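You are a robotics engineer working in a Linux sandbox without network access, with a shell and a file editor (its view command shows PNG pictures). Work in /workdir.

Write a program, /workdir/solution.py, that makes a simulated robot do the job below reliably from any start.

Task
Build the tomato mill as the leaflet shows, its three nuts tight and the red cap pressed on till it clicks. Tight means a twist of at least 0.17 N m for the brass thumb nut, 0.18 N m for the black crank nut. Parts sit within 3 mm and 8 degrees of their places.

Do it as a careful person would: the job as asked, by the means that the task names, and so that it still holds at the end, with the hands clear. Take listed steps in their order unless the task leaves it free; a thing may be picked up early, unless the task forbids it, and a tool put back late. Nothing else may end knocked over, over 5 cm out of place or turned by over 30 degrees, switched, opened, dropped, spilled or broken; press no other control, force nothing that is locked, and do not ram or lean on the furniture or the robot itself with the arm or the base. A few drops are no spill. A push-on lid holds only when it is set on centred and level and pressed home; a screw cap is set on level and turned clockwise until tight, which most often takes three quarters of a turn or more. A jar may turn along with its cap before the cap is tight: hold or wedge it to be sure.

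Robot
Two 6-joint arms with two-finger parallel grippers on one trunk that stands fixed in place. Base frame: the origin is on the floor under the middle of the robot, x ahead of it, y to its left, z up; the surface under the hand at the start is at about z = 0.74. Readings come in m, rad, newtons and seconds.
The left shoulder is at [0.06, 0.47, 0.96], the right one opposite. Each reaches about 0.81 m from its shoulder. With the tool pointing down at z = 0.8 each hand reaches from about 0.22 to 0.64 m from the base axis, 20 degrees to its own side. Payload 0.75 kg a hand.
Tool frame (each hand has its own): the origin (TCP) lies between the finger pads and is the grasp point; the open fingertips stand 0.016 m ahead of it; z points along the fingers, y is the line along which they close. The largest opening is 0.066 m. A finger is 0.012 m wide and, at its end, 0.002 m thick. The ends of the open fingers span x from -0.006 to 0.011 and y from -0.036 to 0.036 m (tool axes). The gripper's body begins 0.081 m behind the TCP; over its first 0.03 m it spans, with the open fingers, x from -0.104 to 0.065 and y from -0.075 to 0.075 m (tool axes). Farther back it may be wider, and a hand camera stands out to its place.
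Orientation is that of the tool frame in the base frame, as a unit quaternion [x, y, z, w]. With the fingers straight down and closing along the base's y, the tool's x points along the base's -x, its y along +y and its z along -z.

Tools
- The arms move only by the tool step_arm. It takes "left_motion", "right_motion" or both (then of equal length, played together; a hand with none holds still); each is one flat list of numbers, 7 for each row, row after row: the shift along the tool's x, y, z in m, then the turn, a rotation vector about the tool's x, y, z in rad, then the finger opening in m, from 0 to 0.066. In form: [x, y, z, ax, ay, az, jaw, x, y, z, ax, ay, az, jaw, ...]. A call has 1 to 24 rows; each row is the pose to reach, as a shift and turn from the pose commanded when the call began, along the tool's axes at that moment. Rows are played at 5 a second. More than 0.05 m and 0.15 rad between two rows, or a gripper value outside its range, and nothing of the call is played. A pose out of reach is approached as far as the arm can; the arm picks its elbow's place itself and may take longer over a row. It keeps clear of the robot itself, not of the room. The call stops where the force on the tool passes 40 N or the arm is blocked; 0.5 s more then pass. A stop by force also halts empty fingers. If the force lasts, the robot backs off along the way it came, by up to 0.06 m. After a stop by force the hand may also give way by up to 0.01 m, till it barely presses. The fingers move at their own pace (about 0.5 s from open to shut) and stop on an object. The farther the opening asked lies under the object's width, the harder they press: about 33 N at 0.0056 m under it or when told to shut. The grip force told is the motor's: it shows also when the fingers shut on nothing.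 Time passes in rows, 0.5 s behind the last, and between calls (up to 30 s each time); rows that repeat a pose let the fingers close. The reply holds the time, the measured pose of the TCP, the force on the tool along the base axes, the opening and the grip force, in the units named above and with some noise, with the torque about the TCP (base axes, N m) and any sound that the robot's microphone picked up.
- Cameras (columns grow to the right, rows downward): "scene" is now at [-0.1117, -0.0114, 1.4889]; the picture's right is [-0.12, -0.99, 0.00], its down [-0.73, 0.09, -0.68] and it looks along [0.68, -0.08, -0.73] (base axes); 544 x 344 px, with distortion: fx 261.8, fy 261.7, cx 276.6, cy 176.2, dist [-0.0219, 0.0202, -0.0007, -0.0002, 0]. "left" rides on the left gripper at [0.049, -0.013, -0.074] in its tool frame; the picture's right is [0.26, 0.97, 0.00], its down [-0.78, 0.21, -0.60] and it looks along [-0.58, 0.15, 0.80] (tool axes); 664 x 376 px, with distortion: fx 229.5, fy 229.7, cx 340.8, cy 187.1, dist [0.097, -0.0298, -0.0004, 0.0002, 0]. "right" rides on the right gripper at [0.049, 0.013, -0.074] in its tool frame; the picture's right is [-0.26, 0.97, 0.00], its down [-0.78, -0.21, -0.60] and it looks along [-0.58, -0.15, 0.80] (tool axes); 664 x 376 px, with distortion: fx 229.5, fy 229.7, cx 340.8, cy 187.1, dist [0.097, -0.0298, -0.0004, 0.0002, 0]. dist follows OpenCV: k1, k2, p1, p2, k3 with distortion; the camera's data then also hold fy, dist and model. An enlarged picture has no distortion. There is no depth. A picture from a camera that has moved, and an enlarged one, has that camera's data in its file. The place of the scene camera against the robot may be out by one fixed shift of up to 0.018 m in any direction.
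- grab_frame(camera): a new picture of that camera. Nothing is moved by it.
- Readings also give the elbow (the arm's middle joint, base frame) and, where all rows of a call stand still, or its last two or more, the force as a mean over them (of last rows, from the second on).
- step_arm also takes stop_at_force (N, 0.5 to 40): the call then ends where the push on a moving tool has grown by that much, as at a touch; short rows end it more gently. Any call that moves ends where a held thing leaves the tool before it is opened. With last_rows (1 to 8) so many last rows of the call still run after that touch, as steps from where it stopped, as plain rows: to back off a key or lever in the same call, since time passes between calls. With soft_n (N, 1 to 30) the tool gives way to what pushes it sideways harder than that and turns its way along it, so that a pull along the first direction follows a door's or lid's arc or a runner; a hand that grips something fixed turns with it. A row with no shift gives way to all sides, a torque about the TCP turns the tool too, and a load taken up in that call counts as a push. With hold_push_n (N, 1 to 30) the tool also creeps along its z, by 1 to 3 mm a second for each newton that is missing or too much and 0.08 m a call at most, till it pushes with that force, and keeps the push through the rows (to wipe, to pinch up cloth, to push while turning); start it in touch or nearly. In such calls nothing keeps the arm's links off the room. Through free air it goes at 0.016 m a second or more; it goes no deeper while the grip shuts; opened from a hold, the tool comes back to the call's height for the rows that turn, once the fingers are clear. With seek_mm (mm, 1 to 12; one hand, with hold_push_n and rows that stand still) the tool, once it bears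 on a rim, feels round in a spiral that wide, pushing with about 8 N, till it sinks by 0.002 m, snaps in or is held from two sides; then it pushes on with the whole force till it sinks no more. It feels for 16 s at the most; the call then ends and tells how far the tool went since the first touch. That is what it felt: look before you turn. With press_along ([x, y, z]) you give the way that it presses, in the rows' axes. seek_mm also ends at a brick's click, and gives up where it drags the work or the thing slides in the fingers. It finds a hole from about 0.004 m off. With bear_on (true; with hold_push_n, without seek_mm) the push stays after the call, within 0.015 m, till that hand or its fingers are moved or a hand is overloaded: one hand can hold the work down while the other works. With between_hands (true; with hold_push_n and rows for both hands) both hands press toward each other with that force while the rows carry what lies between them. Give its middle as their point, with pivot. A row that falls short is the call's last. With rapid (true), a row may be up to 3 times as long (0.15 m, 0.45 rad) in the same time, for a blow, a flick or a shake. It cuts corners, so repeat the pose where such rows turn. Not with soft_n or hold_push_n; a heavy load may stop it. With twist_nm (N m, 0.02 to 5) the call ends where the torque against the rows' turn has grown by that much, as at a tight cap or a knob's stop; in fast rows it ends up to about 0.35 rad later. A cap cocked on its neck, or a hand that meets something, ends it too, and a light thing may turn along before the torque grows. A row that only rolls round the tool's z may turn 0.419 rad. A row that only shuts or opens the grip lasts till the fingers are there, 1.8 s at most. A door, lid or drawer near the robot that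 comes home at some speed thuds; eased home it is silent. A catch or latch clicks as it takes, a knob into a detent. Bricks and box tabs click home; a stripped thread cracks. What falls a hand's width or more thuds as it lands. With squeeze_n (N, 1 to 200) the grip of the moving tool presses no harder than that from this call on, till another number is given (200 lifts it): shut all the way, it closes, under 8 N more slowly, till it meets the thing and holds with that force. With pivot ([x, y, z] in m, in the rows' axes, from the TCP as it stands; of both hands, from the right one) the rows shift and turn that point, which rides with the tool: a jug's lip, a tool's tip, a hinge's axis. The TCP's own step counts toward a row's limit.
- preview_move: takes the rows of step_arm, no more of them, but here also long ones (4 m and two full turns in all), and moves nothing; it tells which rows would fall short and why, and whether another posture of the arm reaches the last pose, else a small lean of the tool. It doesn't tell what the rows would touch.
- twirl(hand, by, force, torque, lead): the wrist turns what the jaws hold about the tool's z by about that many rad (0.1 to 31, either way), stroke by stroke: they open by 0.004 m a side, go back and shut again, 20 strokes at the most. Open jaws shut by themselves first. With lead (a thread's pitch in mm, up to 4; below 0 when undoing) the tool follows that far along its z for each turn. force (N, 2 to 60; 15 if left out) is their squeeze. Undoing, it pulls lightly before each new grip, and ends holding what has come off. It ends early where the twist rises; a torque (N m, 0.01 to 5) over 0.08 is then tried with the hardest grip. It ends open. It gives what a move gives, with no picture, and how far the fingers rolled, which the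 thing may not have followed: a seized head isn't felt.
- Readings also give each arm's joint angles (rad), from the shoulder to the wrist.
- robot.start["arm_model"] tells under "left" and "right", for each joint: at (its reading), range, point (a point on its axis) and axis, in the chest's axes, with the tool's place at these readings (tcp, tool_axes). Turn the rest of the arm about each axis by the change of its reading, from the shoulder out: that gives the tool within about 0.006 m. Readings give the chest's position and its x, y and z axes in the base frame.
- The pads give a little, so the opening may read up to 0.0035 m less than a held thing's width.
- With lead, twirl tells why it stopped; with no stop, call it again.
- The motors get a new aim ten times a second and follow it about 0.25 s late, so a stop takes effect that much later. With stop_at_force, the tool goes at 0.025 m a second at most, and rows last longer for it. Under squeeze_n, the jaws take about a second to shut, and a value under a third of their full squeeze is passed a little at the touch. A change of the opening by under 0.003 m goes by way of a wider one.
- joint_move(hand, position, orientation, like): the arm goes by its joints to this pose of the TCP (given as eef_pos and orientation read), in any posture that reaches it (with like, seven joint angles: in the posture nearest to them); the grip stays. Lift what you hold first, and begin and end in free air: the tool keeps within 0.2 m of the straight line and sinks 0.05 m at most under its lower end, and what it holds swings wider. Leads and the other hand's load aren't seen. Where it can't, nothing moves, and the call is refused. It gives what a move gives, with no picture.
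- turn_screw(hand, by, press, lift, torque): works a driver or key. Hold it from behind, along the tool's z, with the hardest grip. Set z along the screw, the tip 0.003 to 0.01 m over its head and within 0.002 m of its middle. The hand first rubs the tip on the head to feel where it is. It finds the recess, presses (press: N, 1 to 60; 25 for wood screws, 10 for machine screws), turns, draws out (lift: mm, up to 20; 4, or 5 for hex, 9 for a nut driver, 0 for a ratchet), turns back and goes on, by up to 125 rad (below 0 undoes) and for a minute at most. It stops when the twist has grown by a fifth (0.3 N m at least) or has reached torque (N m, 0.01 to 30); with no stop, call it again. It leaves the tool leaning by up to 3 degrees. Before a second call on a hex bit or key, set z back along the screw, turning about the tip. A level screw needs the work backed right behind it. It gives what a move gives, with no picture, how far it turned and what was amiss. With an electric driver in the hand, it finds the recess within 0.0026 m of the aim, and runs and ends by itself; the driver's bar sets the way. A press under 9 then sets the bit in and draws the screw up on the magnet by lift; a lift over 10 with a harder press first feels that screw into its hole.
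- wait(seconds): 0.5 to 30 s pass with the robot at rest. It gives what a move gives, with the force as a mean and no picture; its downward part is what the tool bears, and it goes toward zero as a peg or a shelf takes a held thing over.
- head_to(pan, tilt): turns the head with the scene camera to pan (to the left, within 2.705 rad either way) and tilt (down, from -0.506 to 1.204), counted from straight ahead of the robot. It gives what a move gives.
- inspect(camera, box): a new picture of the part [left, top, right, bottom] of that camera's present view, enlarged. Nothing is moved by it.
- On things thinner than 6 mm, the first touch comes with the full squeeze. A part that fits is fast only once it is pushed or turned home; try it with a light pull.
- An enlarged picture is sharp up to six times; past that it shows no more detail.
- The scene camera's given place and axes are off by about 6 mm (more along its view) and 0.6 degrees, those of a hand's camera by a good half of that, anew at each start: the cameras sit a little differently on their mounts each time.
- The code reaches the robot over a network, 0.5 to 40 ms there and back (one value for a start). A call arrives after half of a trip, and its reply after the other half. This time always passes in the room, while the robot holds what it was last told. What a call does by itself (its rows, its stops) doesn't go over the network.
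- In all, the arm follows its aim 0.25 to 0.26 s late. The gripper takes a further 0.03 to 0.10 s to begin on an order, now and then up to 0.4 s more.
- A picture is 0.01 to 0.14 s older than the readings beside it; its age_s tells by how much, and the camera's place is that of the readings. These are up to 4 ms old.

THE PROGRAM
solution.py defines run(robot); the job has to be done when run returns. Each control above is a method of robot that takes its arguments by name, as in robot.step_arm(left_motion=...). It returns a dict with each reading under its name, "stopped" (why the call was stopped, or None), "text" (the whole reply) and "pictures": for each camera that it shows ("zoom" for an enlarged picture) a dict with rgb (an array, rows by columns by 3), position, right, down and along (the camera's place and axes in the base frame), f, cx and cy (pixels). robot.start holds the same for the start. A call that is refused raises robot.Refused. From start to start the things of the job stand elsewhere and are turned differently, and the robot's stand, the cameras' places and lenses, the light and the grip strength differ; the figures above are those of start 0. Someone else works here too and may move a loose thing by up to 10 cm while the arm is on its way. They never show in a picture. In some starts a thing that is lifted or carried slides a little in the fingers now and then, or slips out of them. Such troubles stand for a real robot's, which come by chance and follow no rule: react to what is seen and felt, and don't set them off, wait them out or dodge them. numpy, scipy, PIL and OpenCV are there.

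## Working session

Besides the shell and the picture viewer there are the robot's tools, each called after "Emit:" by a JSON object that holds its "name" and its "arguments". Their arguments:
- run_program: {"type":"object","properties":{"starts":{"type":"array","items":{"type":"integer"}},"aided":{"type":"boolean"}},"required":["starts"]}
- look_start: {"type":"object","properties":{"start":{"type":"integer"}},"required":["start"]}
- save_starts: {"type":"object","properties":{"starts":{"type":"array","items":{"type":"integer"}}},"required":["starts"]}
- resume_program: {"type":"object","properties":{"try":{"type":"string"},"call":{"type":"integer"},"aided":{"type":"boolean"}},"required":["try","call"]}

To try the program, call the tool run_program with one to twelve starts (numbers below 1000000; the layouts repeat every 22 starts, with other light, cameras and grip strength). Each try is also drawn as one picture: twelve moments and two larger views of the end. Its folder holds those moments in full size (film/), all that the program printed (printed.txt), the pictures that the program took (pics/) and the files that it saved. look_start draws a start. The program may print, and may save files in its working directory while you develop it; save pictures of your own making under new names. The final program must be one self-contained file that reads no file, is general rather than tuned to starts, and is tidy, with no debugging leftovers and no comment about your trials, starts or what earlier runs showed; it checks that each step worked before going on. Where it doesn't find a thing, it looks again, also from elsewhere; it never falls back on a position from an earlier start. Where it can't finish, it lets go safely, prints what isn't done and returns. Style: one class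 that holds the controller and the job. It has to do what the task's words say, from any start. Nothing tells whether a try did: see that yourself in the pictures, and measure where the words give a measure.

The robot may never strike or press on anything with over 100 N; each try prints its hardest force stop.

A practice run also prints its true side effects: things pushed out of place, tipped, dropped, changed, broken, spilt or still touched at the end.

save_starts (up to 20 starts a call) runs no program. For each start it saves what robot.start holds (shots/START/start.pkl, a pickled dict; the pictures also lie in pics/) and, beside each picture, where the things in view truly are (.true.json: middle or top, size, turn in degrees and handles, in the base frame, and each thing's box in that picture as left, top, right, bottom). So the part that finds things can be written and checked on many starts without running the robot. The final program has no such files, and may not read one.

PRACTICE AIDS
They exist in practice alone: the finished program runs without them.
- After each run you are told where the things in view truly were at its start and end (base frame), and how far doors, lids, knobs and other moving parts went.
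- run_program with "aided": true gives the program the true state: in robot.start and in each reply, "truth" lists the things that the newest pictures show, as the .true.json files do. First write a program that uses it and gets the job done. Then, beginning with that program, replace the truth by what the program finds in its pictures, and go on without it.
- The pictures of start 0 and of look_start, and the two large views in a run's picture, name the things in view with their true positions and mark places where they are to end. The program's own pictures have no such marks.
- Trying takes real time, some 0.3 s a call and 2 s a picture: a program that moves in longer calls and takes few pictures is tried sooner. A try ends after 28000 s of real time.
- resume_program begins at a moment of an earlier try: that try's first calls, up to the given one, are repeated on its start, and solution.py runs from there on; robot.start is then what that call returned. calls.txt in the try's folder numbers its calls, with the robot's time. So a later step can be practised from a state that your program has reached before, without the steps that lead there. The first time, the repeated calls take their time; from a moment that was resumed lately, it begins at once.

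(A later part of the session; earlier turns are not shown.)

```bash
cd /workdir; sed -i 's#runs/\$1\*/log.txt#runs/$1/log.txt#' lg; ./lg 021_start18 | grep -A2 " sink" | grep -v "^--" | cut -c1-700; ./lg 021_start18 | grep "LEFT\|TROUBLE"; grep -A60 "twirl" runs/021_start18/log.txt | cut -c1-520 | head -60
```

```text
158  sink 0.0050 1.5000
172  v-0.1,1.2,9.3 v-0.1,1.5,8.3 v-0.1,1.2,7.4 -0.4,0.5,5.0 -0.5,0.7,4.7 0.5,1.6,4.6 0.6,-0.5,4.2 -0.1,0.5,3.8 v-0.2,0.8,3.1 v-0.2,0.7,2.8 v-0.1,0.2,1.5 v0.2,-0.9,0.7 v0.3,-1.4,0.3 v0.6,-1.6,0.7
172  off [ 0.6 -1.6 0.7] tilt 0.4 yaw -30.0 F [-2.6 3.6 8.1] w 4.9
208  sink 0.0228 1.5000
250  v0.9,-1.3,24.3 0.9,-1.4,24.3 0.9,-1.4,24.4 0.1,0.2,23.6 v0.1,0.2,23.6 v0.4,0.5,23.2 v0.3,0.8,23.1 v-0.7,0.1,22.1 -0.7,0.2,22.1 -0.2,0.6,21.9 -0.3,0.5,21.8 v-0.3,-0.1,21.8 0.0,0.5,22.2 v0.8,1.4,22.4 0.9,1.5,22.0 0.8,0.9,21.4 v0.2,0.3,21.0 0.1,0.4,20.8 0.1,0.4,20.7 -0.1,0.4,20.3 -0.1,0.4,20.1 -0.1,0.4,20.0 -0.1,0.3,19.9 v-0.1,0.3,19.7 0.5,0.7,19.8 -0.0,0.3,19.4 -0.5,-0.3,19.2 -0.5,-0.2,19.2 -0.2,0.3,18.8 -0.2,0.4,18.7 -0.2,0.4,18.6 -0.1,0.4,18.4 v0.0,0.8,18.1 -0.3,0.8,15.9 0.0,-0.6,16.1 0.0,-1.1,16.1 0.1,-1.2,14.9 v0.3,1.2,13.8 0.3,1.2,13.5 0.3,1.3,13.4 0.4,1.1,13.4 0.4,1.2,13.4
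250  off [ 0.4 1.2 13.4] tilt 0.8 yaw 0.2 F [-0.8 -2.9 -0.7] w 3.2
254  sink 0.0228 1.5000
290  v0.3,0.6,28.5 v0.5,0.5,28.5 v0.6,1.1,28.5 v0.3,0.2,26.6 v0.3,-0.9,26.0 0.3,-0.4,26.0 -0.2,0.5,25.1 v-1.1,0.9,23.3 -1.3,-0.9,23.3 0.3,-0.9,24.3 0.6,0.8,24.5 0.6,1.0,24.5 0.6,1.3,24.5 -0.9,-0.3,23.8 -0.9,0.8,23.6 -0.9,0.7,23.6 v-0.8,1.3,23.5 -0.7,1.3,23.5 0.7,-0.1,22.3 v0.3,-1.5,22.2 0.3,-1.5,22.3 0.8,0.7,22.3 0.8,0.7,22.4 -0.2,1.1,21.8 -0.2,1.1,21.8 -0.2,1.1,21.8 -0.2,1.1,21.9 -0.2,1.2,22.0 -0.2,1.2,22.0 -0.6,-0.0,21.7 -0.5,-0.5,23.8 -0.4,0.3,23.9 -0.4,0.3,23.9 0.3,1.3,23.2 0.1,-0.1,22.6 0.2,1.0,22.6
290  off [ 0.2 1. 22.6] tilt 0.7 yaw 0.4 F [-0.3 0.7 -1.4] w 3.2
294  sink 0.0228 1.5000
315  v1.2,0.5,27.3 v1.4,0.7,25.8 v1.0,0.2,24.6 0.5,-0.8,23.6 0.3,-0.7,23.4 0.3,-0.7,23.2 0.3,-0.8,23.1 0.2,-0.4,22.4 v0.2,-0.3,22.2 v0.2,-0.2,22.0 v0.1,0.3,21.7 v0.7,0.4,20.1 v0.2,-0.2,19.0 v-1.6,-0.0,12.4 v-1.2,0.1,9.9 v-0.8,-0.2,6.9 v-0.7,-0.4,4.4 v-0.5,-0.0,1.2 v-0.4,0.1,-0.1 v-0.3,0.0,-1.4 v0.8,0.4,-2.3
315  off [ 0.8 0.4 -2.3] tilt 0.6 yaw 0.1 F [-2.5 -1.1 5.9] w 3.2
356  sink 0.0090 1.5000
373  v4.4,0.8,14.8 v2.6,1.5,12.4 v2.7,1.5,11.1 3.0,0.9,10.8 2.0,1.8,9.4 2.0,1.7,9.2 1.8,1.7,9.0 1.8,-0.4,8.7 0.1,-0.0,8.0 v-0.6,0.3,7.7 v0.3,-0.6,6.5 v-0.6,0.9,3.6 v0.1,-0.3,0.9 v0.9,-1.2,1.2 v0.5,-0.5,-1.0 v1.0,-1.1,-1.1 v0.9,-1.0,-1.1
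373  off [ 0.9 -1. -1.1] tilt 0.4 yaw 0.1 F [ 1.5 0.2 11.2] w 15.4
403  sink 0.0160 1.5000
442  v-0.5,0.2,18.2 v-0.3,0.6,17.6 0.1,1.1,17.8 0.2,1.1,18.0 0.5,1.0,18.3 -0.8,0.5,18.2 -0.7,0.3,18.6 -0.1,-0.6,20.2 v0.1,-0.7,20.5 v0.6,-1.9,20.6 0.9,-1.6,20.0 v1.7,1.4,18.0 1.6,1.4,18.1 -1.0,0.6,17.6 v1.1,0.4,17.9 1.0,0.4,18.0 1.1,0.4,18.0 -0.9,-0.3,17.7 -0.7,-0.8,17.6 1.1,0.2,18.0 0.7,0.1,17.1 v0.8,0.3,16.9 0.8,0.4,16.7 -1.3,1.3,16.3 -1.3,0.3,16.3 0.1,-0.5,16.6 0.1,-0.5,16.6 0.1,-0.4,16.6 -0.7,1.9,16.3 0.2,0.2,16.9 1.4,-0.9,17.1 -0.6,-0.8,16.6 0.5,0.5,16.6 0.5,1.1,16.5 0.5,0.9,16.7 0.2,0.8,16.6 0.2,0.7,16.7 0.6,-2.9,17.0 0.2,-1.0,16.7
442  off [ 0.2 -1. 16.7] tilt 1.1 yaw -0.1 F [ 2. -1.7 -1.3] w 10.1
448  sink 0.0160 1.5000
458  v1.8,2.0,16.8 -1.4,2.7,12.3 v-0.5,0.3,12.7 v-0.3,-0.4,11.8 v0.1,-0.6,9.4 v0.7,-0.2,7.0 v0.2,0.2,3.3 v0.4,-0.5,1.6 v0.4,-1.1,0.2 v0.5,-1.1,0.2
458  off [ 0.5 -1.1 0.2] tilt 0.5 yaw -0.3 F [-0.6 0.1 6.1] w 10.1
491  sink 0.0199 1.5000
522  v0.1,-0.2,25.1 v-0.2,0.3,24.5 v-0.0,0.2,24.1 v0.8,-0.4,23.6 v0.3,0.4,23.0 0.2,0.5,23.0 0.2,0.6,23.0 0.3,0.1,21.2 0.0,0.3,21.3 v-0.1,0.3,21.4 -0.1,0.3,21.4 -0.1,0.3,21.4 -0.1,0.5,21.4 -0.6,-0.1,22.0 -0.3,0.5,21.6 0.2,0.5,21.6 0.1,-0.5,22.0 -0.1,-0.2,21.6 -0.3,0.0,21.6 -0.1,0.2,21.5 0.2,0.3,21.5 0.2,0.3,21.6 0.6,0.2,21.7 -0.0,0.5,21.7 -0.2,0.5,21.8 -0.5,0.7,21.8 -1.1,1.4,21.7 0.6,0.4,22.1 1.9,0.1,22.0 -0.1,-0.9,22.9 0.6,-0.9,22.6
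522  off [ 0.6 -0.9 22.6] tilt 1.0 yaw 0.3 F [ 1.6 -3.3 -0.5] w 23.4
528  sink 0.0199 1.5000
541  v0.6,0.2,23.2 v-0.2,-0.1,21.5 v-0.4,-0.4,20.5 v0.0,-0.0,18.4 v0.3,0.0,17.2 v0.8,-0.1,14.9 v1.0,0.1,12.2 v0.8,0.7,9.7 v1.1,0.4,7.2 v0.0,-0.3,3.7 v-0.1,-0.3,1.5 v0.0,-1.0,1.3 v0.4,-1.4,1.5
541  off [ 0.4 -1.4 1.5] tilt 0.8 yaw -0.2 F [ 0.6 -1.1 10.6] w 23.4
580  sink 0.0103 1.5000
613  v1.3,1.2,12.6 -0.6,0.1,11.6 v-0.6,0.1,11.5 -0.1,-0.1,9.1 v0.2,-0.5,8.5 v-0.1,0.1,7.8 v0.1,-0.2,7.1 v0.2,-0.2,6.9 v0.2,-0.3,7.0 0.3,-0.3,6.9 0.2,-0.3,7.0 0.2,-0.3,7.0 0.2,-0.3,7.0 0.2,-0.3,7.0 0.2,-0.2,7.0 0.2,-0.2,7.0 0.2,-0.2,7.0 0.1,-0.2,7.0 0.1,-0.1,7.0 0.1,-0.0,6.9 0.1,-0.1,7.0 0.1,-0.2,7.1 0.1,-0.2,7.1 0.2,-0.2,7.0 0.1,-0.0,6.9 -0.0,-0.0,6.9 0.1,-0.0,6.9 -0.0,-0.0,6.9 0.1,-0.0,6.9 0.1,-0.0,6.9 -0.0,-0.0,6.9 -0.1,-0.0,7.0 0.0,-0.1,7.1
613  off [ 0. -0.1 7.1] tilt 0.3 yaw 29.9 F [-0.8 -0.1 5.2] w 23.4
176  LEFT bowl off [ 0.8 -0.4 1.2] tilt 0.4 yaw -30.1
319  LEFT hopper off [0.6 0.5 0.4] tilt 0.1 yaw -0.3
377  LEFT sieve off [0.6 0.2 0.9] tilt 2.6 yaw -1.3
462  LEFT rotor off [ 0.2 -0.8 0.1] tilt 0.1 yaw -1.5
545  LEFT bridge off [ 0.3 -1.5 1. ] tilt 0.2 yaw 0.0
 616  763.1 ! twirl {'hand': 'left', 'by': 6.3, 'force': 15, 'torque': 0.25, 'lead': 1.0} stopped: None | fingers rolled: 4.555 / strokes: 4
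 616  763.1 see r hopper 0.67/54 ; bridge 0.78/384 0.6 -1.1 0.4 -0.1 0 -0.2; brass*0 0.91/162 -0.6 1.7 0.4 -0.3 -0.2 -0.2
 616  763.1 off [ 0.1 -1.2  4.6] tilt 5.2 yaw -43.3 F [-0.9 -0.6  1.5] w 65.8 [ 0.88  0.56  1.25 -0.06  1.36 -3.06]
 616  763.1 clock: 763.1
left_eef_pos: [0.3834, 0.0938, 0.9148]
left_orientation: [0.918, -0.396, 0.003, -0.031]
left_contact_force: [-0.9, -0.6, 1.5]
left_mean force: [0.61, -0.9, 1.85]
left_ft_torque: [0.0, 0.07, 0.04]
left_opening: 0.0658
left_grip_force: 0.1
left_joint angles: [0.885, 0.555, 0.0, 1.248, -0.059, 1.361, -3.058]
left_elbow: [0.1918, 0.3079, 1.1831]
right_eef_pos: [0.4605, -0.0539, 0.9456]
right_orientation: [0.874, -0.265, -0.25, -0.321]
right_contact_force: [-0.8, 0.4, 0.2]
right_mean force: [-0.1, -0.44, 0.07]
right_ft_torque: [0.0, -0.01, -0.06]
right_opening: 0.0661
right_grip_force: 0.1
right_joint angles: [0.548, 0.707, 0.0, 1.1, 0.869, 1.279, -2.246]
right_elbow: [0.2651, -0.345, 1.1489]
chest position: [-0.0001, 0.0, 0.96]
chest axes: [[1.0, 0.0, 0.0], [0.0, 1.0, 0.0], [0.0, 0.0, 1.0]]
head pan, tilt: [0.0, 0.871]
fingers rolled: 4.555
strokes: 4
 619  829.0 ! twirl {'hand': 'left', 'by': 20, 'force': 15, 'torque': 0.25, 'lead': 1.0} stopped: None | fingers rolled: 5.934 / strokes: 3
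 619  829.0 off [ 4.3 -0.1  1.1] tilt 5.0 yaw -23.8 F [0.5 0.2 0.7] w 65.8 [ 0.88  0.57  1.24 -0.07  1.36 -2.72]
 622  891.2 ! twirl {'hand': 'left', 'by': 31, 'force': 15, 'torque': 0.25, 'lead': 1.0} stopped: None | fingers rolled: 7.156 / strokes: 7
 622  891.2 off [ 0.7 -0.9 -2. ] tilt 4.5 yaw -10.4 F [ 0.6 -0.9  0.6] w 37.4 [ 0.89  0.57  1.24 -0.07  1.36 -2.48]
 625  990.9 ! twirl {'hand': 'left', 'by': 31, 'force': 15, 'torque': 0.25, 'lead': 1.0} stopped: the twist at the wrist rose to the torque asked for | fingers rolled: 8.168 / strokes: 6 / stopped: the twist at the wrist rose to the torque asked for
 625  990.9 off [  1.8   0.7 -14.1] tilt 3.2 yaw -17.6 F [ 1.2 -1.4  0.8] w 66.1 [ 0.89  0.58  1.27 -0.07  1.33 -1.03]
 628 1003.8 ! twirl {'hand': 'left', 'by': 31, 'force': 15, 'torque': 0.25, 'lead': 1.0} stopped: the twist at the wrist rose to the torque asked for | fingers rolled: 0.087 / strokes: 2 / stopped: the twist at the wrist rose to the torque asked for
 628 1003.8 off [  2.9   3.  -14.2] tilt 3.4 yaw -25.8 F [ 1.7 -1.2  0. ] w 38.1 [ 0.88  0.58  1.27 -0.07  1.33 -1.18]
```

```bash
cd /workdir; for s in 0 3 5; do echo == $s; ./lg 021_start$s | grep  "TROUBLE\|!\|move_aside\|drag_stand\|regain" | cut -c1-100 | head -16; done; ./lg 021_start0 150 230 | cut -c1-200
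```

```text
== 0
49  move_aside bridge [356.5 -49.2 739.8]
79  move_aside second brass nut [356.5 -49.2 739.8]
98  drag_stand [356.5 -49.2 739.8]
112  regain stand right
113  drag_stand [356.5 -49.2 739.8]
129  regain stand right
130  drag_stand [356.5 -49.2 739.8]
145  regain stand right
146  drag_stand [356.5 -49.2 739.8]
159  regain stand right
160  drag_stand [356.5 -49.2 739.8]
177  regain stand right
178  drag_stand [356.5 -49.2 739.8]
191  regain stand right
192  drag_stand [356.5 -49.2 739.8]
207  regain stand right
== 3
49  move_aside bridge [373.1 -31.4 739.9]
71  move_aside second brass nut [373.1 -31.4 739.9]
91  move_aside black nut [373.1 -31.4 739.9]
91  drag_stand [373.1 -31.4 739.9]
113  regain stand left
114  move_aside black nut [373.1 -31.4 739.9]
133  drag_stand [373.1 -31.4 739.9]
151  regain stand left
152  drag_stand [373.1 -31.4 739.9]
166  regain stand left
167  drag_stand [373.1 -31.4 739.9]
184  regain stand left
185  drag_stand [373.1 -31.4 739.9]
199  regain stand left
200  drag_stand [373.1 -31.4 739.9]
214  regain stand left
== 5
49  move_aside bridge [315. 5.7 739.8]
72  move_aside second brass nut [315. 5.7 739.8]
91  drag_stand [315. 5.7 739.8]
110  regain stand left
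111  drag_stand [315. 5.7 739.8]
130  regain stand left
131  drag_stand [315. 5.7 739.8]
145  regain stand left
146  drag_stand [315. 5.7 739.8]
159  regain stand left
160  drag_stand [315. 5.7 739.8]
175  regain stand left
176  drag_stand [315. 5.7 739.8]
190  regain stand left
191  drag_stand [315. 5.7 739.8]
206  regain stand left
151  see r stand 0.93/275 ; bowl 0.83/104 -0.4 0.7 0.8 -0 -0 0
153  see r stand 0.93/285
153  settle 1 [-0.8 0.2 -0.3 -0.1 0.1 -0.4]
154  settle 0 [ 0.5 -0.1 -0.2 -0.2 0.2 -0.2]
159  regain stand right
160  see r stand 0.91/296
160  drag_stand [356.5 -49.2 739.8]
163  see r stand 0.91/272
165  see r stand 0.90/272 ; bowl 0.81/104
167  see r stand 0.93/284
167  settle 1 [-0.3 -0.2 -0.3 -0. 0. -0.2]
172  settle 4 [-0.4 -0.6 0.3 -0.3 -0. 0.2]
177  regain stand right
178  see r stand 0.88/298
178  drag_stand [356.5 -49.2 739.8]
181  see r stand 0.92/279
183  see r stand 0.93/279 ; bowl 0.85/104
185  see r stand 0.90/283
185  settle 1 [ 0.8 0.2 1.5 0. -0. -0.3]
186  settle 0 [-0.2 0.7 0.7 0.1 -0.1 -0. ]
191  regain stand right
192  see r stand 0.89/288
192  drag_stand [356.5 -49.2 739.8]
195  see r stand 0.92/276
197  see r stand 0.92/276 ; bowl 0.83/104
199  see r stand 0.92/284
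199  settle 1 [ 0.5 -0. 0.4 -0.2 0.1 -0.2]
202  settle 2 [ 0.3 -0.4 0.2 -0. 0.1 0.1]
207  regain stand right
208  see r stand 0.88/299
208  drag_stand [356.5 -49.2 739.8]
211  see r stand 0.89/276
213  see r stand 0.90/276 ; bowl 0.82/103
215  see r stand 0.93/288
216  settle 2 [ 0.5 0.4 -0.7 -0.1 -0.4 -0. ]
217  settle 0 [ 0.3 0. 0.9 0. -0. -0.3]
222  regain stand right
223  see r stand 0.87/297
223  drag_stand [356.5 -49.2 739.8]
226  see r stand 0.92/276
228  see r stand 0.91/276 ; bowl 0.84/104
230  see r stand 0.92/287
230  settle 1 [-0.4 -0.7 -1. 0. 0.2 -0.1]
```

```bash
cd /workdir; ls; wc -l src/*.py dev/*.py; cat build.sh; cat solution.py
```

```text
__pycache__
build.sh
dev
lg
mont.py
pics
runs
shots
solution.py
src
start0
v
   196 src/a_geometry.py
   175 src/b_shapes.py
   154 src/c_vision.py
   114 src/d_grasps.py
    96 src/e_tables.py
   107 src/f_find.py
   170 src/g_class.py
   159 src/h_look.py
   245 src/i_plan.py
   130 src/j_move.py
   159 src/k_hands.py
    77 src/m_job.py
    46 dev/ba.py
     7 dev/c1.py
     6 dev/ctl.py
    30 dev/data.py
    48 dev/drv.py
    12 dev/ed.py
     9 dev/h1.py
    53 dev/kin.py
    11 dev/logs.py
  1782 dev/mill.py
    40 dev/p1.py
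     9 dev/p2.py
    12 dev/p3.py
    12 dev/plot.py
   105 dev/shapes.py
    14 dev/t1.py
    31 dev/t2.py
    44 dev/t3.py
    11 dev/t4.py
    42 dev/t5.py
    37 dev/t6.py
    20 dev/t7.py
    16 dev/u1.py
     9 dev/u2.py
    19 dev/u3.py
    40 dev/u4.py
    41 dev/u5.py
    34 dev/u6.py
    51 dev/u7.py
    13 dev/u8.py
   252 dev/vis.py
   101 dev/wrap.py
  4739 total
#!/bin/bash
cd /workdir; cat src/[a-y]_*.py > dev/mill.py; python -c "import sys; sys.path.insert(0,'dev'); import mill"
import sys; sys.path.insert(0,'/workdir/dev')
from wrap import *
def run(robot):
    m=begin(robot)
    try:
        m.survey(); m.lay_out()
        for name in ['bowl','hopper','sieve','rotor','bridge']: m.mount(m.parts[name])
        part=m.parts['first brass nut']; plan=m.fetch(part); h=plan.hand; goal=m.approach(h,plan.turn)
        m.hover(h,goal,0.0153); m.sink(h,goal,0.0103,1.5); m.look_at_seat(h,False); m.log(m.state(h),m.arms[h].q.round(2))
        for k in range(5):
            r=m.read(m.robot.twirl(hand=h,by=(6.3,20,31,31,31)[k],force=15,torque=0.25,lead=1.0)); m.log(m.state(h),m.arms[h].q.round(2))
            if k==0: m.log(r['text'])
            m.close_up(OTHER[h],part,0.02); m.close_up(h,part)
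    except Exception as e: m.log(traceback.format_exc()); print(repr(e))
```

```bash
cd /workdir; cat src/a_geometry.py src/b_shapes.py src/e_tables.py
```

```text
"""Builds the tomato mill with two soft arms, guided by the head camera and the hand cameras.

All poses are 4 x 4 matrices in the base frame unless their name says otherwise. The head camera
finds the parts; every later picture refines one Kalman filter over the parts' poses and the
errors of the arms' readings. Each part is fetched by a planned grasp, measured in the fingers,
lowered into its seat and looked at again before the next step begins.
"""
from collections import namedtuple
from itertools import product
from types import SimpleNamespace

import cv2
import numpy as np
from scipy.spatial import ConvexHull
from scipy.spatial.transform import Rotation

MM = 0.001
TABLE = 0.74
X, Y, Z = np.eye(3)


# ---------------------------------------------------------------- poses

def rot_x(a):
    c, s = np.cos(a), np.sin(a)
    return np.array([[1.0, 0, 0], [0, c, -s], [0, s, c]])


def rot_y(a):
    c, s = np.cos(a), np.sin(a)
    return np.array([[c, 0, s], [0, 1.0, 0], [-s, 0, c]])


def rot_z(a):
    c, s = np.cos(a), np.sin(a)
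    return np.array([[c, -s, 0], [s, c, 0], [0, 0, 1.0]])


def rot(vector):
    return cv2.Rodrigues(np.array(vector, float))[0]


def rotvec(R):
    return Rotation.from_matrix(R).as_rotvec()


def pose(R=None, p=(0, 0, 0)):
    T = np.eye(4)
    if R is not None:
        T[:3, :3] = R
    T[:3, 3] = p
    return T


def shift(p):
    return pose(None, p)


def spin(a):
    return pose(rot_z(a))


def inv(T):
    return pose(T[:3, :3].T, -T[:3, :3].T @ T[:3, 3])


def apply(T, P):
    return np.asarray(P) @ T[:3, :3].T + T[:3, 3]


def norm(v):
    return np.linalg.norm(v, axis=-1)


def unit(v):
    return v / (norm(v)[..., None] + 1e-12)


def wrap(a, period=2 * np.pi):
    return (a + period / 2) % period - period / 2


def heading(v):
    return np.arctan2(v[1], v[0])


def angle(u, v):
    return np.arccos(np.clip(unit(u) @ unit(v), -1, 1))


def twist(A, B):
    """The shift of the origin and the turn that lead from pose A to pose B."""
    return np.r_[B[:3, 3] - A[:3, 3], rotvec(B[:3, :3] @ A[:3, :3].T)]


def nudged(T, x, pivot=None):
    """T shifted by x[:3] and turned by x[3:] about the pivot, which is its origin by default."""
    pivot = T[:3, 3] if pivot is None else pivot
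    R = rot(x[3:])
    return pose(R, pivot + x[:3] - R @ pivot) @ T


def lever(source, target):
    """Turns a small move about the point source into the same move about the point target."""
    A = np.eye(6)
    A[:3, 3:] = np.cross(np.eye(3), target - source).T
    return A


def gap_to_line(P, a, b):
    """How far the points P lie from the stretch between a and b."""
    t = np.clip(((P - a) * (b - a)).sum(axis=-1) / (norm(b - a) ** 2 + 1e-12), 0, 1)
    return norm(P - a - t[..., None] * (b - a))


def spread(*sigmas):
    """A covariance from six deviations: three in mm, three in degrees."""
    return np.diag(np.r_[np.array(sigmas[:3]) * MM, np.radians(sigmas[3:])] ** 2)


# ---------------------------------------------------------------- the arms

SIDE = {'left': -1.0, 'right': 1.0}
OTHER = {'left': 'right', 'right': 'left'}
UPPER_ARM, FOREARM, HAND = np.array([0.05955, 0, 0.3]), 0.3, 0.1997
STRAIGHT = heading(UPPER_ARM[::-2])
JOINT_LOW = np.array([-0.9, -1.6, STRAIGHT + 0.3, -2.2, 0.12, -2.95])
JOINT_HIGH = np.array([2.2, 1.2, 2.75, 2.2, 2.12, 2.95])
OPEN = 0.066


def shoulder(hand):
    return np.array([0.06, -0.47 * SIDE[hand], 0.96])


def chain(hand, q):
    """The tool's pose, and the axis and a point on the axis of each joint."""
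    s, base = SIDE[hand], shoulder(hand)
    waist = rot_z(s * q[0])
    elbow = base + waist @ rot_y(q[1]) @ UPPER_ARM
    forearm = waist @ rot_y(q[1] + q[2])
    wrist = elbow + forearm[:, 2] * FOREARM
    rolled = forearm @ rot_z(s * q[3])
    R = rolled @ rot_y(q[4]) @ rot_z(s * q[5])
    axes = np.array([s * Z, waist[:, 1], waist[:, 1], s * forearm[:, 2], rolled[:, 1], s * R[:, 2]])
    return pose(R, wrist + R[:, 2] * HAND), axes, np.array([base, base, elbow, wrist, wrist, wrist])


def forward(hand, q):
    return chain(hand, q)[0]


def jacobian(hand, q):
    T, axes, points = chain(hand, q)
    return np.vstack([np.cross(axes, T[:3, 3] - points).T, axes.T])


def inverse(hand, T):
    """The joint angles for one or many tool poses, with the elbow up; NaN where they lie out of reach."""
    s, upper = SIDE[hand], np.hypot(UPPER_ARM[0], UPPER_ARM[2])
    x, y, z = np.moveaxis(T[..., :3, 3] - T[..., :3, 2] * HAND - shoulder(hand), -1, 0)
    cosine = (x * x + y * y + z * z - upper ** 2 - FOREARM ** 2) / (2 * upper * FOREARM)
    bend, waist = np.arccos(np.where(np.abs(cosine) < 1, cosine, np.nan)), np.arctan2(y, x)
    lift = np.arctan2(np.hypot(x, y), z) - np.arctan2(FOREARM * np.sin(bend), upper + FOREARM * cosine)
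    cw, sw, cp, sp = np.cos(waist), np.sin(waist), np.cos(lift + bend), np.sin(lift + bend)
    forearm = np.stack([cw * cp, sw * cp, -sp, -sw, cw, 0 * cw, cw * sp, sw * sp, cp], axis=-1)
    M = forearm.reshape(*np.shape(x), 3, 3) @ T[..., :3, :3]
    return np.stack([s * waist, lift - STRAIGHT, bend + STRAIGHT, s * np.arctan2(M[..., 1, 2], M[..., 0, 2]),
                     np.arccos(np.clip(M[..., 2, 2], -1, 1)), s * np.arctan2(M[..., 2, 1], -M[..., 2, 0])], axis=-1)


def joint_loads(hand, q, force=np.zeros(3)):
    """The torques on the joints from the arm's own weight and from a force on the tool."""
    T, axes, points = chain(hand, q)
    places = np.array([0.35 * points[1] + 0.65 * points[2], (points[2] + points[3]) / 2,
                       apply(T, [-0.01, 0, -0.105]), T[:3, 3]])
    forces = np.array([-7.8 * Z, -7.4 * Z, -7.6 * Z, force])
    borne = np.arange(6)[:, None] <= np.array([1, 3, 5, 5])
    moments = np.cross(places - points[:, None], forces)
    return np.einsum('jkx,jx,jk->j', moments, axes, borne)


def pointing(hand, p, tilt=0.0, roll=0.0, lean=0.0):
    """A tool pose at p that points down, tilted away from the shoulder and leaning to one side."""
    s = SIDE[hand]
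    return pose(rot_z(heading(p - shoulder(hand))) @ rot_x(s * lean) @ rot_y(np.pi - tilt) @ rot_z(s * roll), p)


def camera_mount(hand):
    """The nominal pose of a hand's camera in its tool frame."""
    s = SIDE[hand]
    along = unit(np.array([-0.5770, -0.1528 * s, 0.8023]))
    down = unit(np.cross(along, [-0.2558 * s, 0.9667, 0]))
    return pose(np.c_[np.cross(down, along), down, along], [0.0485, 0.01285 * s, -0.0734])


# ---------------------------------------------------------------- shapes (built in mm, kept in m)

STUD, PIN = 93.7, 58.1
Shape = namedtuple('Shape', 'curves flanks cones blocks balls', defaults=([], [], [], [], []))


def join(*pieces):
    return Shape(*(sum(field, []) for field in zip(*pieces)))


def curve(points, closed=False):
    P = np.array(points, float) * MM
    if closed:
        P = np.vstack([P, P[:1]])
    return Shape(curves=[(P, np.r_[0, np.cumsum(norm(np.diff(P, axis=0)))])])


def circle(r, z, x=0.0):
    a = np.linspace(0, 2 * np.pi, 96, endpoint=False)
    return curve(np.c_[x + r * np.cos(a), r * np.sin(a), np.full(96, z)], True)


def lathe(profile, x=0.0, rims=(), flanks=()):
    """A body of revolution; rims: corners that show as circles; flanks: stretches with an outline."""
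    cones = [np.array([x, *a, *b]) * MM for a, b in zip(profile, profile[1:])]
    return join(Shape(cones=cones, flanks=[cones[i] for i in flanks]), *(circle(*profile[i], x) for i in rims))


def block(corners):
    planes = ConvexHull(np.array(corners, float) * MM).equations
    return Shape(blocks=[np.unique(planes.round(7), axis=0)])


def at_height(outline, z):
    return np.c_[outline, np.full(len(outline), z)]


def prism(outline, z0, z1, foot=False, uprights=False):
    low, top = at_height(outline, z0), at_height(outline, z1)
    return join(block(np.vstack([low, top])), curve(top, True), *[curve(low, True)] * foot,
                *[curve(ends) for ends in zip(low, top)] * uprights)


def oblong(x0, x1, half):
    return np.array([(x1, half), (x0, half), (x0, -half), (x1, -half)], float)


def rounded(x0, x1, half, r):
    return np.array([corner + r * np.array([np.cos(a), np.sin(a)])
                     for i, corner in enumerate(oblong(x0 + r, x1 - r, half - r))
                     for a in np.linspace(0, np.pi / 2, 7) + i * np.pi / 2])


def post(x):
    return lathe([(7.4, 13), (7.4, 135.2), (3, 135.2), (3, 157), (2, 158), (0, 158)], x, (1, 4), (0, 2))


def tab(s):
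    corners = np.array([(74, 11.9), (105.7, 11.9), (105.7, -11.9), (74, -11.9)]) * [s, 1]
    return join(block(np.vstack([at_height(corners, 63.3), at_height(corners, 65.8)])),
                curve(at_height(corners, 65.8)), circle(3.65, 65.8, STUD * s))


def blade(a):
    low = np.array([(12, 0, 0), (44.1, 0, 0)]) @ rot_z(a).T
    top = at_height(oblong(12, 44.3, 0.9), 20.3) @ rot_z(a + 0.368).T
    return join(block(np.vstack([low, top])), curve(top[[1, 0, 3, 2]]), curve([low[1], (top[0] + top[3]) / 2]))


def nut(r, top, height, knurl):
    return lathe([(0, 0), (8, 0), (8, knurl), (r, knurl), (r, height - 1), (top, height), (3.05, height), (0, height)],
                 rims=(1, 3, 5, 6), flanks=(1, 3))


def finger(s, opening):
    tip = np.array([(-1, 0.2, 16), (8.6, 0.2, 16), (8.6, 1.85, 16), (-1, 1.85, 16)])
    run = np.array([(-22.5, 6, -44), (20.8, 6, -44), (20.8, 27.8, -44), (-22.5, 27.8, -44)]) - tip
    bulge = np.array([(x, y, z) for x, z in ((21, -48), (28, -57), (30, -62), (29, -69), (20, -73)) for y in (0, 30)])
    body, bulge, edge = ((P + [0, opening / 2 / MM, 0]) * [1, s, 1] for P in (
        np.vstack([tip, tip + 1.4 * run]), bulge, np.vstack([tip[0] + 0.9 * run[0], tip[:3], tip[2] + 0.7 * run[2]])))
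    return join(block(body), block(bulge), curve(edge))


def fingers(opening):
    return join(finger(1, opening), finger(-1, opening))


SHAPES = {
    'stand': join(prism(rounded(-114.3, 114.3, 59.3, 24.9), 0, 13), post(STUD), post(-STUD),
                  lathe([(43.3, 13), (41.2, 17.5), (37.6, 13)], rims=(0, 1, 2))),
    'bowl': lathe([(0, 3.7), (32, 3.7), (48, 22), (57.4, 51.4), (61, 51.8), (52, 22), (33, 0)], rims=(1, 3, 4)),
    'hopper': join(tab(1), tab(-1),
                   lathe([(41.6, 0), (41.6, 2.9), (48.1, 2.9), (48.1, 10), (70.1, 65.8), (73.7, 65.8), (50.6, 10),
                          (50.6, 0), (41.6, 0)], rims=(1, 2, 4, 5), flanks=(5,))),
    'sieve': lathe([(46.9, 0), (46.9, 2.3), (8, 2.3), (8, 20), (3.6, 20), (0, 20)], rims=(1, 2, 3, 4), flanks=(2,)),
    'rotor': join(lathe([(0, 19), (12.6, 19), (12.6, 24), (5.4, 24), (5.4, 71.9), (0, 71.9)], 0, (2, 4), (1, 3)),
                  prism(oblong(-3.4, 3.4, 3.4), 71.9, 79.8, uprights=True),
                  lathe([(3, 79.8), (3, 91), (2, 92), (0, 92)], rims=(2,), flanks=(0,)),
                  *(blade(k * np.pi / 2) for k in range(4))),
    'bridge': join(prism(oblong(-105.7, 105.7, 11.9), 0, 9.2, foot=True, uprights=True),
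                   circle(5.9, 9.5), circle(3.4, 9.5, STUD), circle(3.4, 9.5, -STUD)),
    'crank': join(prism(rounded(-11.5, 67.8, 10, 7.6), 0, 8.8, foot=True),
                  curve(at_height(oblong(-3.8, 3.8, 3.8), 8.8), True),
                  lathe([(4.43, 8.8), (4.43, 45.6), (3.1, 45.6), (3.1, 53.9), (2.1, 54.9), (0, 54.9)],
                        PIN, (0, 1, 4), (0, 2))),
    'grip': lathe([(0, 0), (9.95, 0), (12.4, 9), (12.7, 18), (12.4, 27), (9.95, 36), (5.85, 36), (0, 36)],
                  rims=(1, 5, 6), flanks=(1, 2, 3, 4)),
    'brass': nut(12.6, 11.7, 13, 4.0),
    'black': nut(14.0, 13.5, 14, 4.0),
    'cap': lathe([(0, 0), (8.67, 0), (8.67, 12.85), (8, 14), (0, 14)], rims=(1, 2), flanks=(1,)),
}


def edges(shape, eye, spacing):
    """Points and tangents of a shape's edges and outlines, for an eye in the shape's frame."""
    curves = list(shape.curves)
    for x, r0, z0, r1, z1 in shape.flanks:
        cosine = (r0 + (r1 - r0) * (eye[2] - z0) / (z1 - z0)) / (np.hypot(eye[0] - x, eye[1]) + 1e-9)
        if abs(cosine) < 0.97:
            for a in np.arctan2(eye[1], eye[0] - x) + np.arccos(cosine) * np.array([1, -1]):
                ends = np.array([[x + r * np.cos(a), r * np.sin(a), z] for r, z in ((r0, z0), (r1, z1))])
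                curves.append((ends, np.array([0, np.hypot(r1 - r0, z1 - z0)])))
    points, tangents = [], []
    for P, run in curves:
        count = max(int(run[-1] / spacing), 12 if len(P) > 40 else 1)
        at = (np.arange(count) + 0.5) * run[-1] / count
        i = np.searchsorted(run, at) - 1
        tangents.append(unit(P[i + 1] - P[i]))
        points.append(P[i] + tangents[-1] * (at - run[i])[:, None])
    return np.vstack(points), np.vstack(tangents)


def hidden(shape, P, eye, slack):
    """Which of the points P the shape hides from the eye; a slack below 0 swells its blocks."""
    D = eye - P
    near = 0.8 * MM / norm(D)
    found = np.zeros(len(P), bool)
    with np.errstate(divide='ignore', invalid='ignore'):
        for x, r0, z0, r1, z1 in shape.cones:
            px, py = P[:, 0] - x, P[:, 1]
            if z0 == z1:
                t = (z0 - P[:, 2]) / D[:, 2]
                r = np.hypot(px + t * D[:, 0], py + t * D[:, 1])
                found |= (t > near) & (t < 1) & (r > min(r0, r1)) & (r < max(r0, r1))
                continue
            slope = (r1 - r0) / (z1 - z0)
            r, dr = r0 - 0.05 * MM + slope * (P[:, 2] - z0), slope * D[:, 2]
            a = D[:, 0] ** 2 + D[:, 1] ** 2 - dr ** 2
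            b = px * D[:, 0] + py * D[:, 1] - r * dr
            root = np.sqrt(b * b - a * (px * px + py * py - r * r))
            for t in ((-b - root) / a, (-b + root) / a):
                z = P[:, 2] + t * D[:, 2]
                found |= (t > near) & (t < 1) & (z > min(z0, z1)) & (z < max(z0, z1))
        for planes in shape.blocks:
            rate = D @ planes[:, :3].T
            t = -(P @ planes[:, :3].T + planes[:, 3] + slack) / rate
            enter, leave = np.where(rate < 0, t, 0).max(axis=1), np.where(rate >= 0, t, 1).min(axis=1)
            found |= np.maximum(enter, 0) < np.minimum(leave, 1)
    for balls in shape.balls:
        found |= np.any(gap_to_line(balls[:, None, :3], P, eye) < balls[:, 3:], axis=0)
    return found


def distance(shape, P):
    """How far the points P, in the shape's frame, lie from its surface."""
    least = np.full(len(P), np.inf)
    for x, r0, z0, r1, z1 in shape.cones:
        r, z, dr, dz = np.hypot(P[:, 0] - x, P[:, 1]) - r0, P[:, 2] - z0, r1 - r0, z1 - z0
        t = np.clip((r * dr + z * dz) / (dr * dr + dz * dz), 0, 1)
        least = np.minimum(least, np.hypot(r - t * dr, z - t * dz))
    for planes in shape.blocks:
        least = np.minimum(least, (P @ planes[:, :3].T + planes[:, 3]).max(axis=1))
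    return least


# ---------------------------------------------------------------- what is known beforehand

PARTS = {'stand': 'stand', 'bowl': 'bowl', 'hopper': 'hopper', 'sieve': 'sieve', 'rotor': 'rotor',
         'bridge': 'bridge', 'first brass nut': 'brass', 'second brass nut': 'brass', 'crank': 'crank',
         'black nut': 'black', 'grip': 'grip', 'cap': 'cap'}

# turn: the angle after which a part looks the same again, 0 for a round one; weight in N.
Kind = namedtuple('Kind', 'radius half_width height middle turn weight colour')
KINDS = {
    'stand': Kind(0.122, 0.068, 0.158, 0.0, np.pi, 0.0, 'green'),
    'bowl': Kind(0.061, 0.061, 0.052, 0.0, 0.0, 2.0, 'red'),
    'hopper': Kind(0.107, 0.074, 0.066, 0.0, np.pi, 2.0, 'grey'),
    'sieve': Kind(0.047, 0.047, 0.020, 0.0, 0.0, 0.7, 'grey'),
    'rotor': Kind(0.045, 0.045, 0.092, 0.0, np.pi / 2, 0.8, 'grey'),
    'bridge': Kind(0.107, 0.014, 0.010, 0.0, np.pi, 1.0, 'green'),
    'crank': Kind(0.041, 0.011, 0.055, 0.028, 2 * np.pi, 0.5, 'green'),
    'grip': Kind(0.013, 0.013, 0.036, 0.0, 0.0, 0.1, 'brown'),
    'brass': Kind(0.013, 0.013, 0.013, 0.0, 0.0, 0.2, 'yellow'),
    'black': Kind(0.014, 0.014, 0.014, 0.0, 0.0, 0.1, 'black'),
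    'cap': Kind(0.009, 0.009, 0.014, 0.0, 0.0, 0.05, 'red'),
}

# Ranges of redness, blueness and brightness, as logarithms against the table's wood.
COLOURS = {
    'green': ((-9, -0.25), (-9, 9), (-9, 9)),
    'red': ((0.36, 9), (-0.05, 9), (-9, 9)),
    'yellow': ((-0.1, 0.4), (-9, -0.38), (-9, 9)),
    'grey': ((-0.25, -0.02), (0.09, 9), (-0.9, 0.15)),
    'brown': ((0.1, 0.6), (-0.4, 0.2), (-9, -0.85)),
    'black': ((-0.25, 0.08), (0.05, 9), (-9, -0.65)),
    'white': ((-0.25, -0.04), (0.12, 9), (-0.35, 9)),
}
TABLE_AREA = np.array([[0.19, -0.72], [0.76, 0.68]])

# An arm's errors: joint offsets, joint flex per N m, shifts of its base and its tip, and a local rest.
ERROR_GROUPS = (6, 12, 15, 18)
ARM_DOUBT = np.diag(np.r_[np.radians([1, 1, 1, 2.5, 2.5, 2.5]), np.radians([0, 0.15, 0.3, 0.6, 0.6, 0]), [2 * MM] * 6,
                          [1.0 * MM] * 3, np.radians([0.18] * 3)] ** 2)
POSTURE_SCALE = np.array([1.0, 1.0, 1.0, 0.7, 0.7, 0.4])
HEAD_DOUBT = spread(10, 10, 10, 0.7, 0.7, 0.7)

# How far beyond a joint's reading its aim must lie: per N m of load, at rest, and against the friction.
DRIVE = np.array([[-4, 0, 5], [-3, 0, 11], [-3, 0, 8], [-10, 0, 3], [-10, 0, 4], [-20, 0, 5]]) * 1e-3
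DRIVE_DOUBT = np.array([[0, 1, 2], [1, 3, 3], [1, 3, 3], [3, 1, 2], [3, 2, 2], [0, 1, 2]]) * 1e-3
DRIVE_DRIFT = np.diag([0, 0.3e-3, 0.2e-3]) ** 2
DRIVE_NOISE = np.array([1.0, 1.2, 1.2, 3.0, 3.0, 2.0]) * 1e-3
FINE = np.array([0.3 * MM, 0.3 * MM, 0.6 * MM, 0.007, 0.007, 0.006])

# Where the right hand looks over the table from (the left one mirrors it): place, tilt, roll, lean.
SURVEY = [((0.28, -0.40, 1.03), 0.35, -0.4, 0.3), ((0.50, -0.36, 1.06), 0.1, -1.9, 0.0),
          ((0.56, -0.21, 1.08), 0.5, -2.6, 0.0), ((0.40, -0.20, 1.04), -0.1, -0.6, -0.4),
          ((0.32, -0.08, 1.04), 0.05, 0.9, 0.0), ((0.46, -0.04, 1.07), 0.5, 2.3, 0.2),
          ((0.34, -0.24, 1.06), 0.1, 0.3, 0.3)]
PARKED = np.array([-0.05, -0.55, 2.1, 0.0, 1.55, 0.0])


SHAPE_DOUBT = spread(0.2, 0.2, 0.3, 0.2, 0.2, 0.2)
HELD_DOUBTS = [spread(0.7, 0.4, 0.5, 0.4, 0.6, 0.4), spread(2, 0.6, 2, 3, 5, 2), spread(6, 1, 6, 8, 15, 5)]
PADS = np.array([0, 0, 9 * MM])
LEAST_SHARE, LEAST_SCORE = 0.5, 0.35
STAND_FRICTION, WRIST_LEAD, SOFTNESS = 11.0, 0.018, 3.3 * MM
RAISED = np.array([0, -0.08, 1.46, 0, 1.6, 0])

# Where each part goes, in mm: the part that it is placed by, and its place on that one; how far above that
# place it first meets something, how far above it is clear of the mill, and the points that have to mate.
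Seat = namedtuple('Seat', 'support place entry clear points')
CENTRE, HOLES = [(0, 0, 0)], np.array([(STUD, 0, 0), (-STUD, 0, 0)])
SEATS = {
    'bowl': Seat('stand', (0, 0, 13), 5, 50, CENTRE),
    'hopper': Seat('stand', (0, 0, 71.9), 22.8, 60, HOLES + (0, 0, 63.3)),
    'sieve': Seat('hopper', (0, 0, 2.9), 9, 85, CENTRE),
    'rotor': Seat('sieve', (0, 0, 4.3), 16, 85, CENTRE),
    'bridge': Seat('stand', (0, 0, 138.1), 19.9, 55, HOLES),
    'first brass nut': Seat('stand', (STUD, 0, 147.7), 10.3, 35, CENTRE),
    'second brass nut': Seat('stand', (-STUD, 0, 147.7), 10.3, 35, CENTRE),
    'crank': Seat('rotor', (0, 0, 71.9), 20.1, 45, CENTRE),
    'black nut': Seat('rotor', (0, 0, 80.7), 11.3, 35, CENTRE),
    'grip': Seat('crank', (PIN, 0, 8.8), 46.1, 65, CENTRE),
    'cap': Seat('crank', (PIN, 0, 45.6), 9.3, 30, CENTRE),
}


def built_place(name):
    """Where a part belongs in the stand's frame, with the crank along its x."""
    return np.array(SEATS[name].place) * MM + built_place(SEATS[name].support) if name in SEATS else np.zeros(3)


def workability(sites):
    """The reach that is to spare, for one or many poses of the stand.

    Each nut needs one arm straight above it, and the other arm has to get at the crank."""
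    ranges = np.array([[norm((sites @ [x * MM, 0, 0, 1])[..., :2] - shoulder(hand)[:2]) for hand in SIDE]
                       for x in (0, STUD, -STUD)])
    return np.minimum(0.552 - ranges.min(axis=1).max(axis=0), 0.70 - ranges[0].max(axis=0))
```

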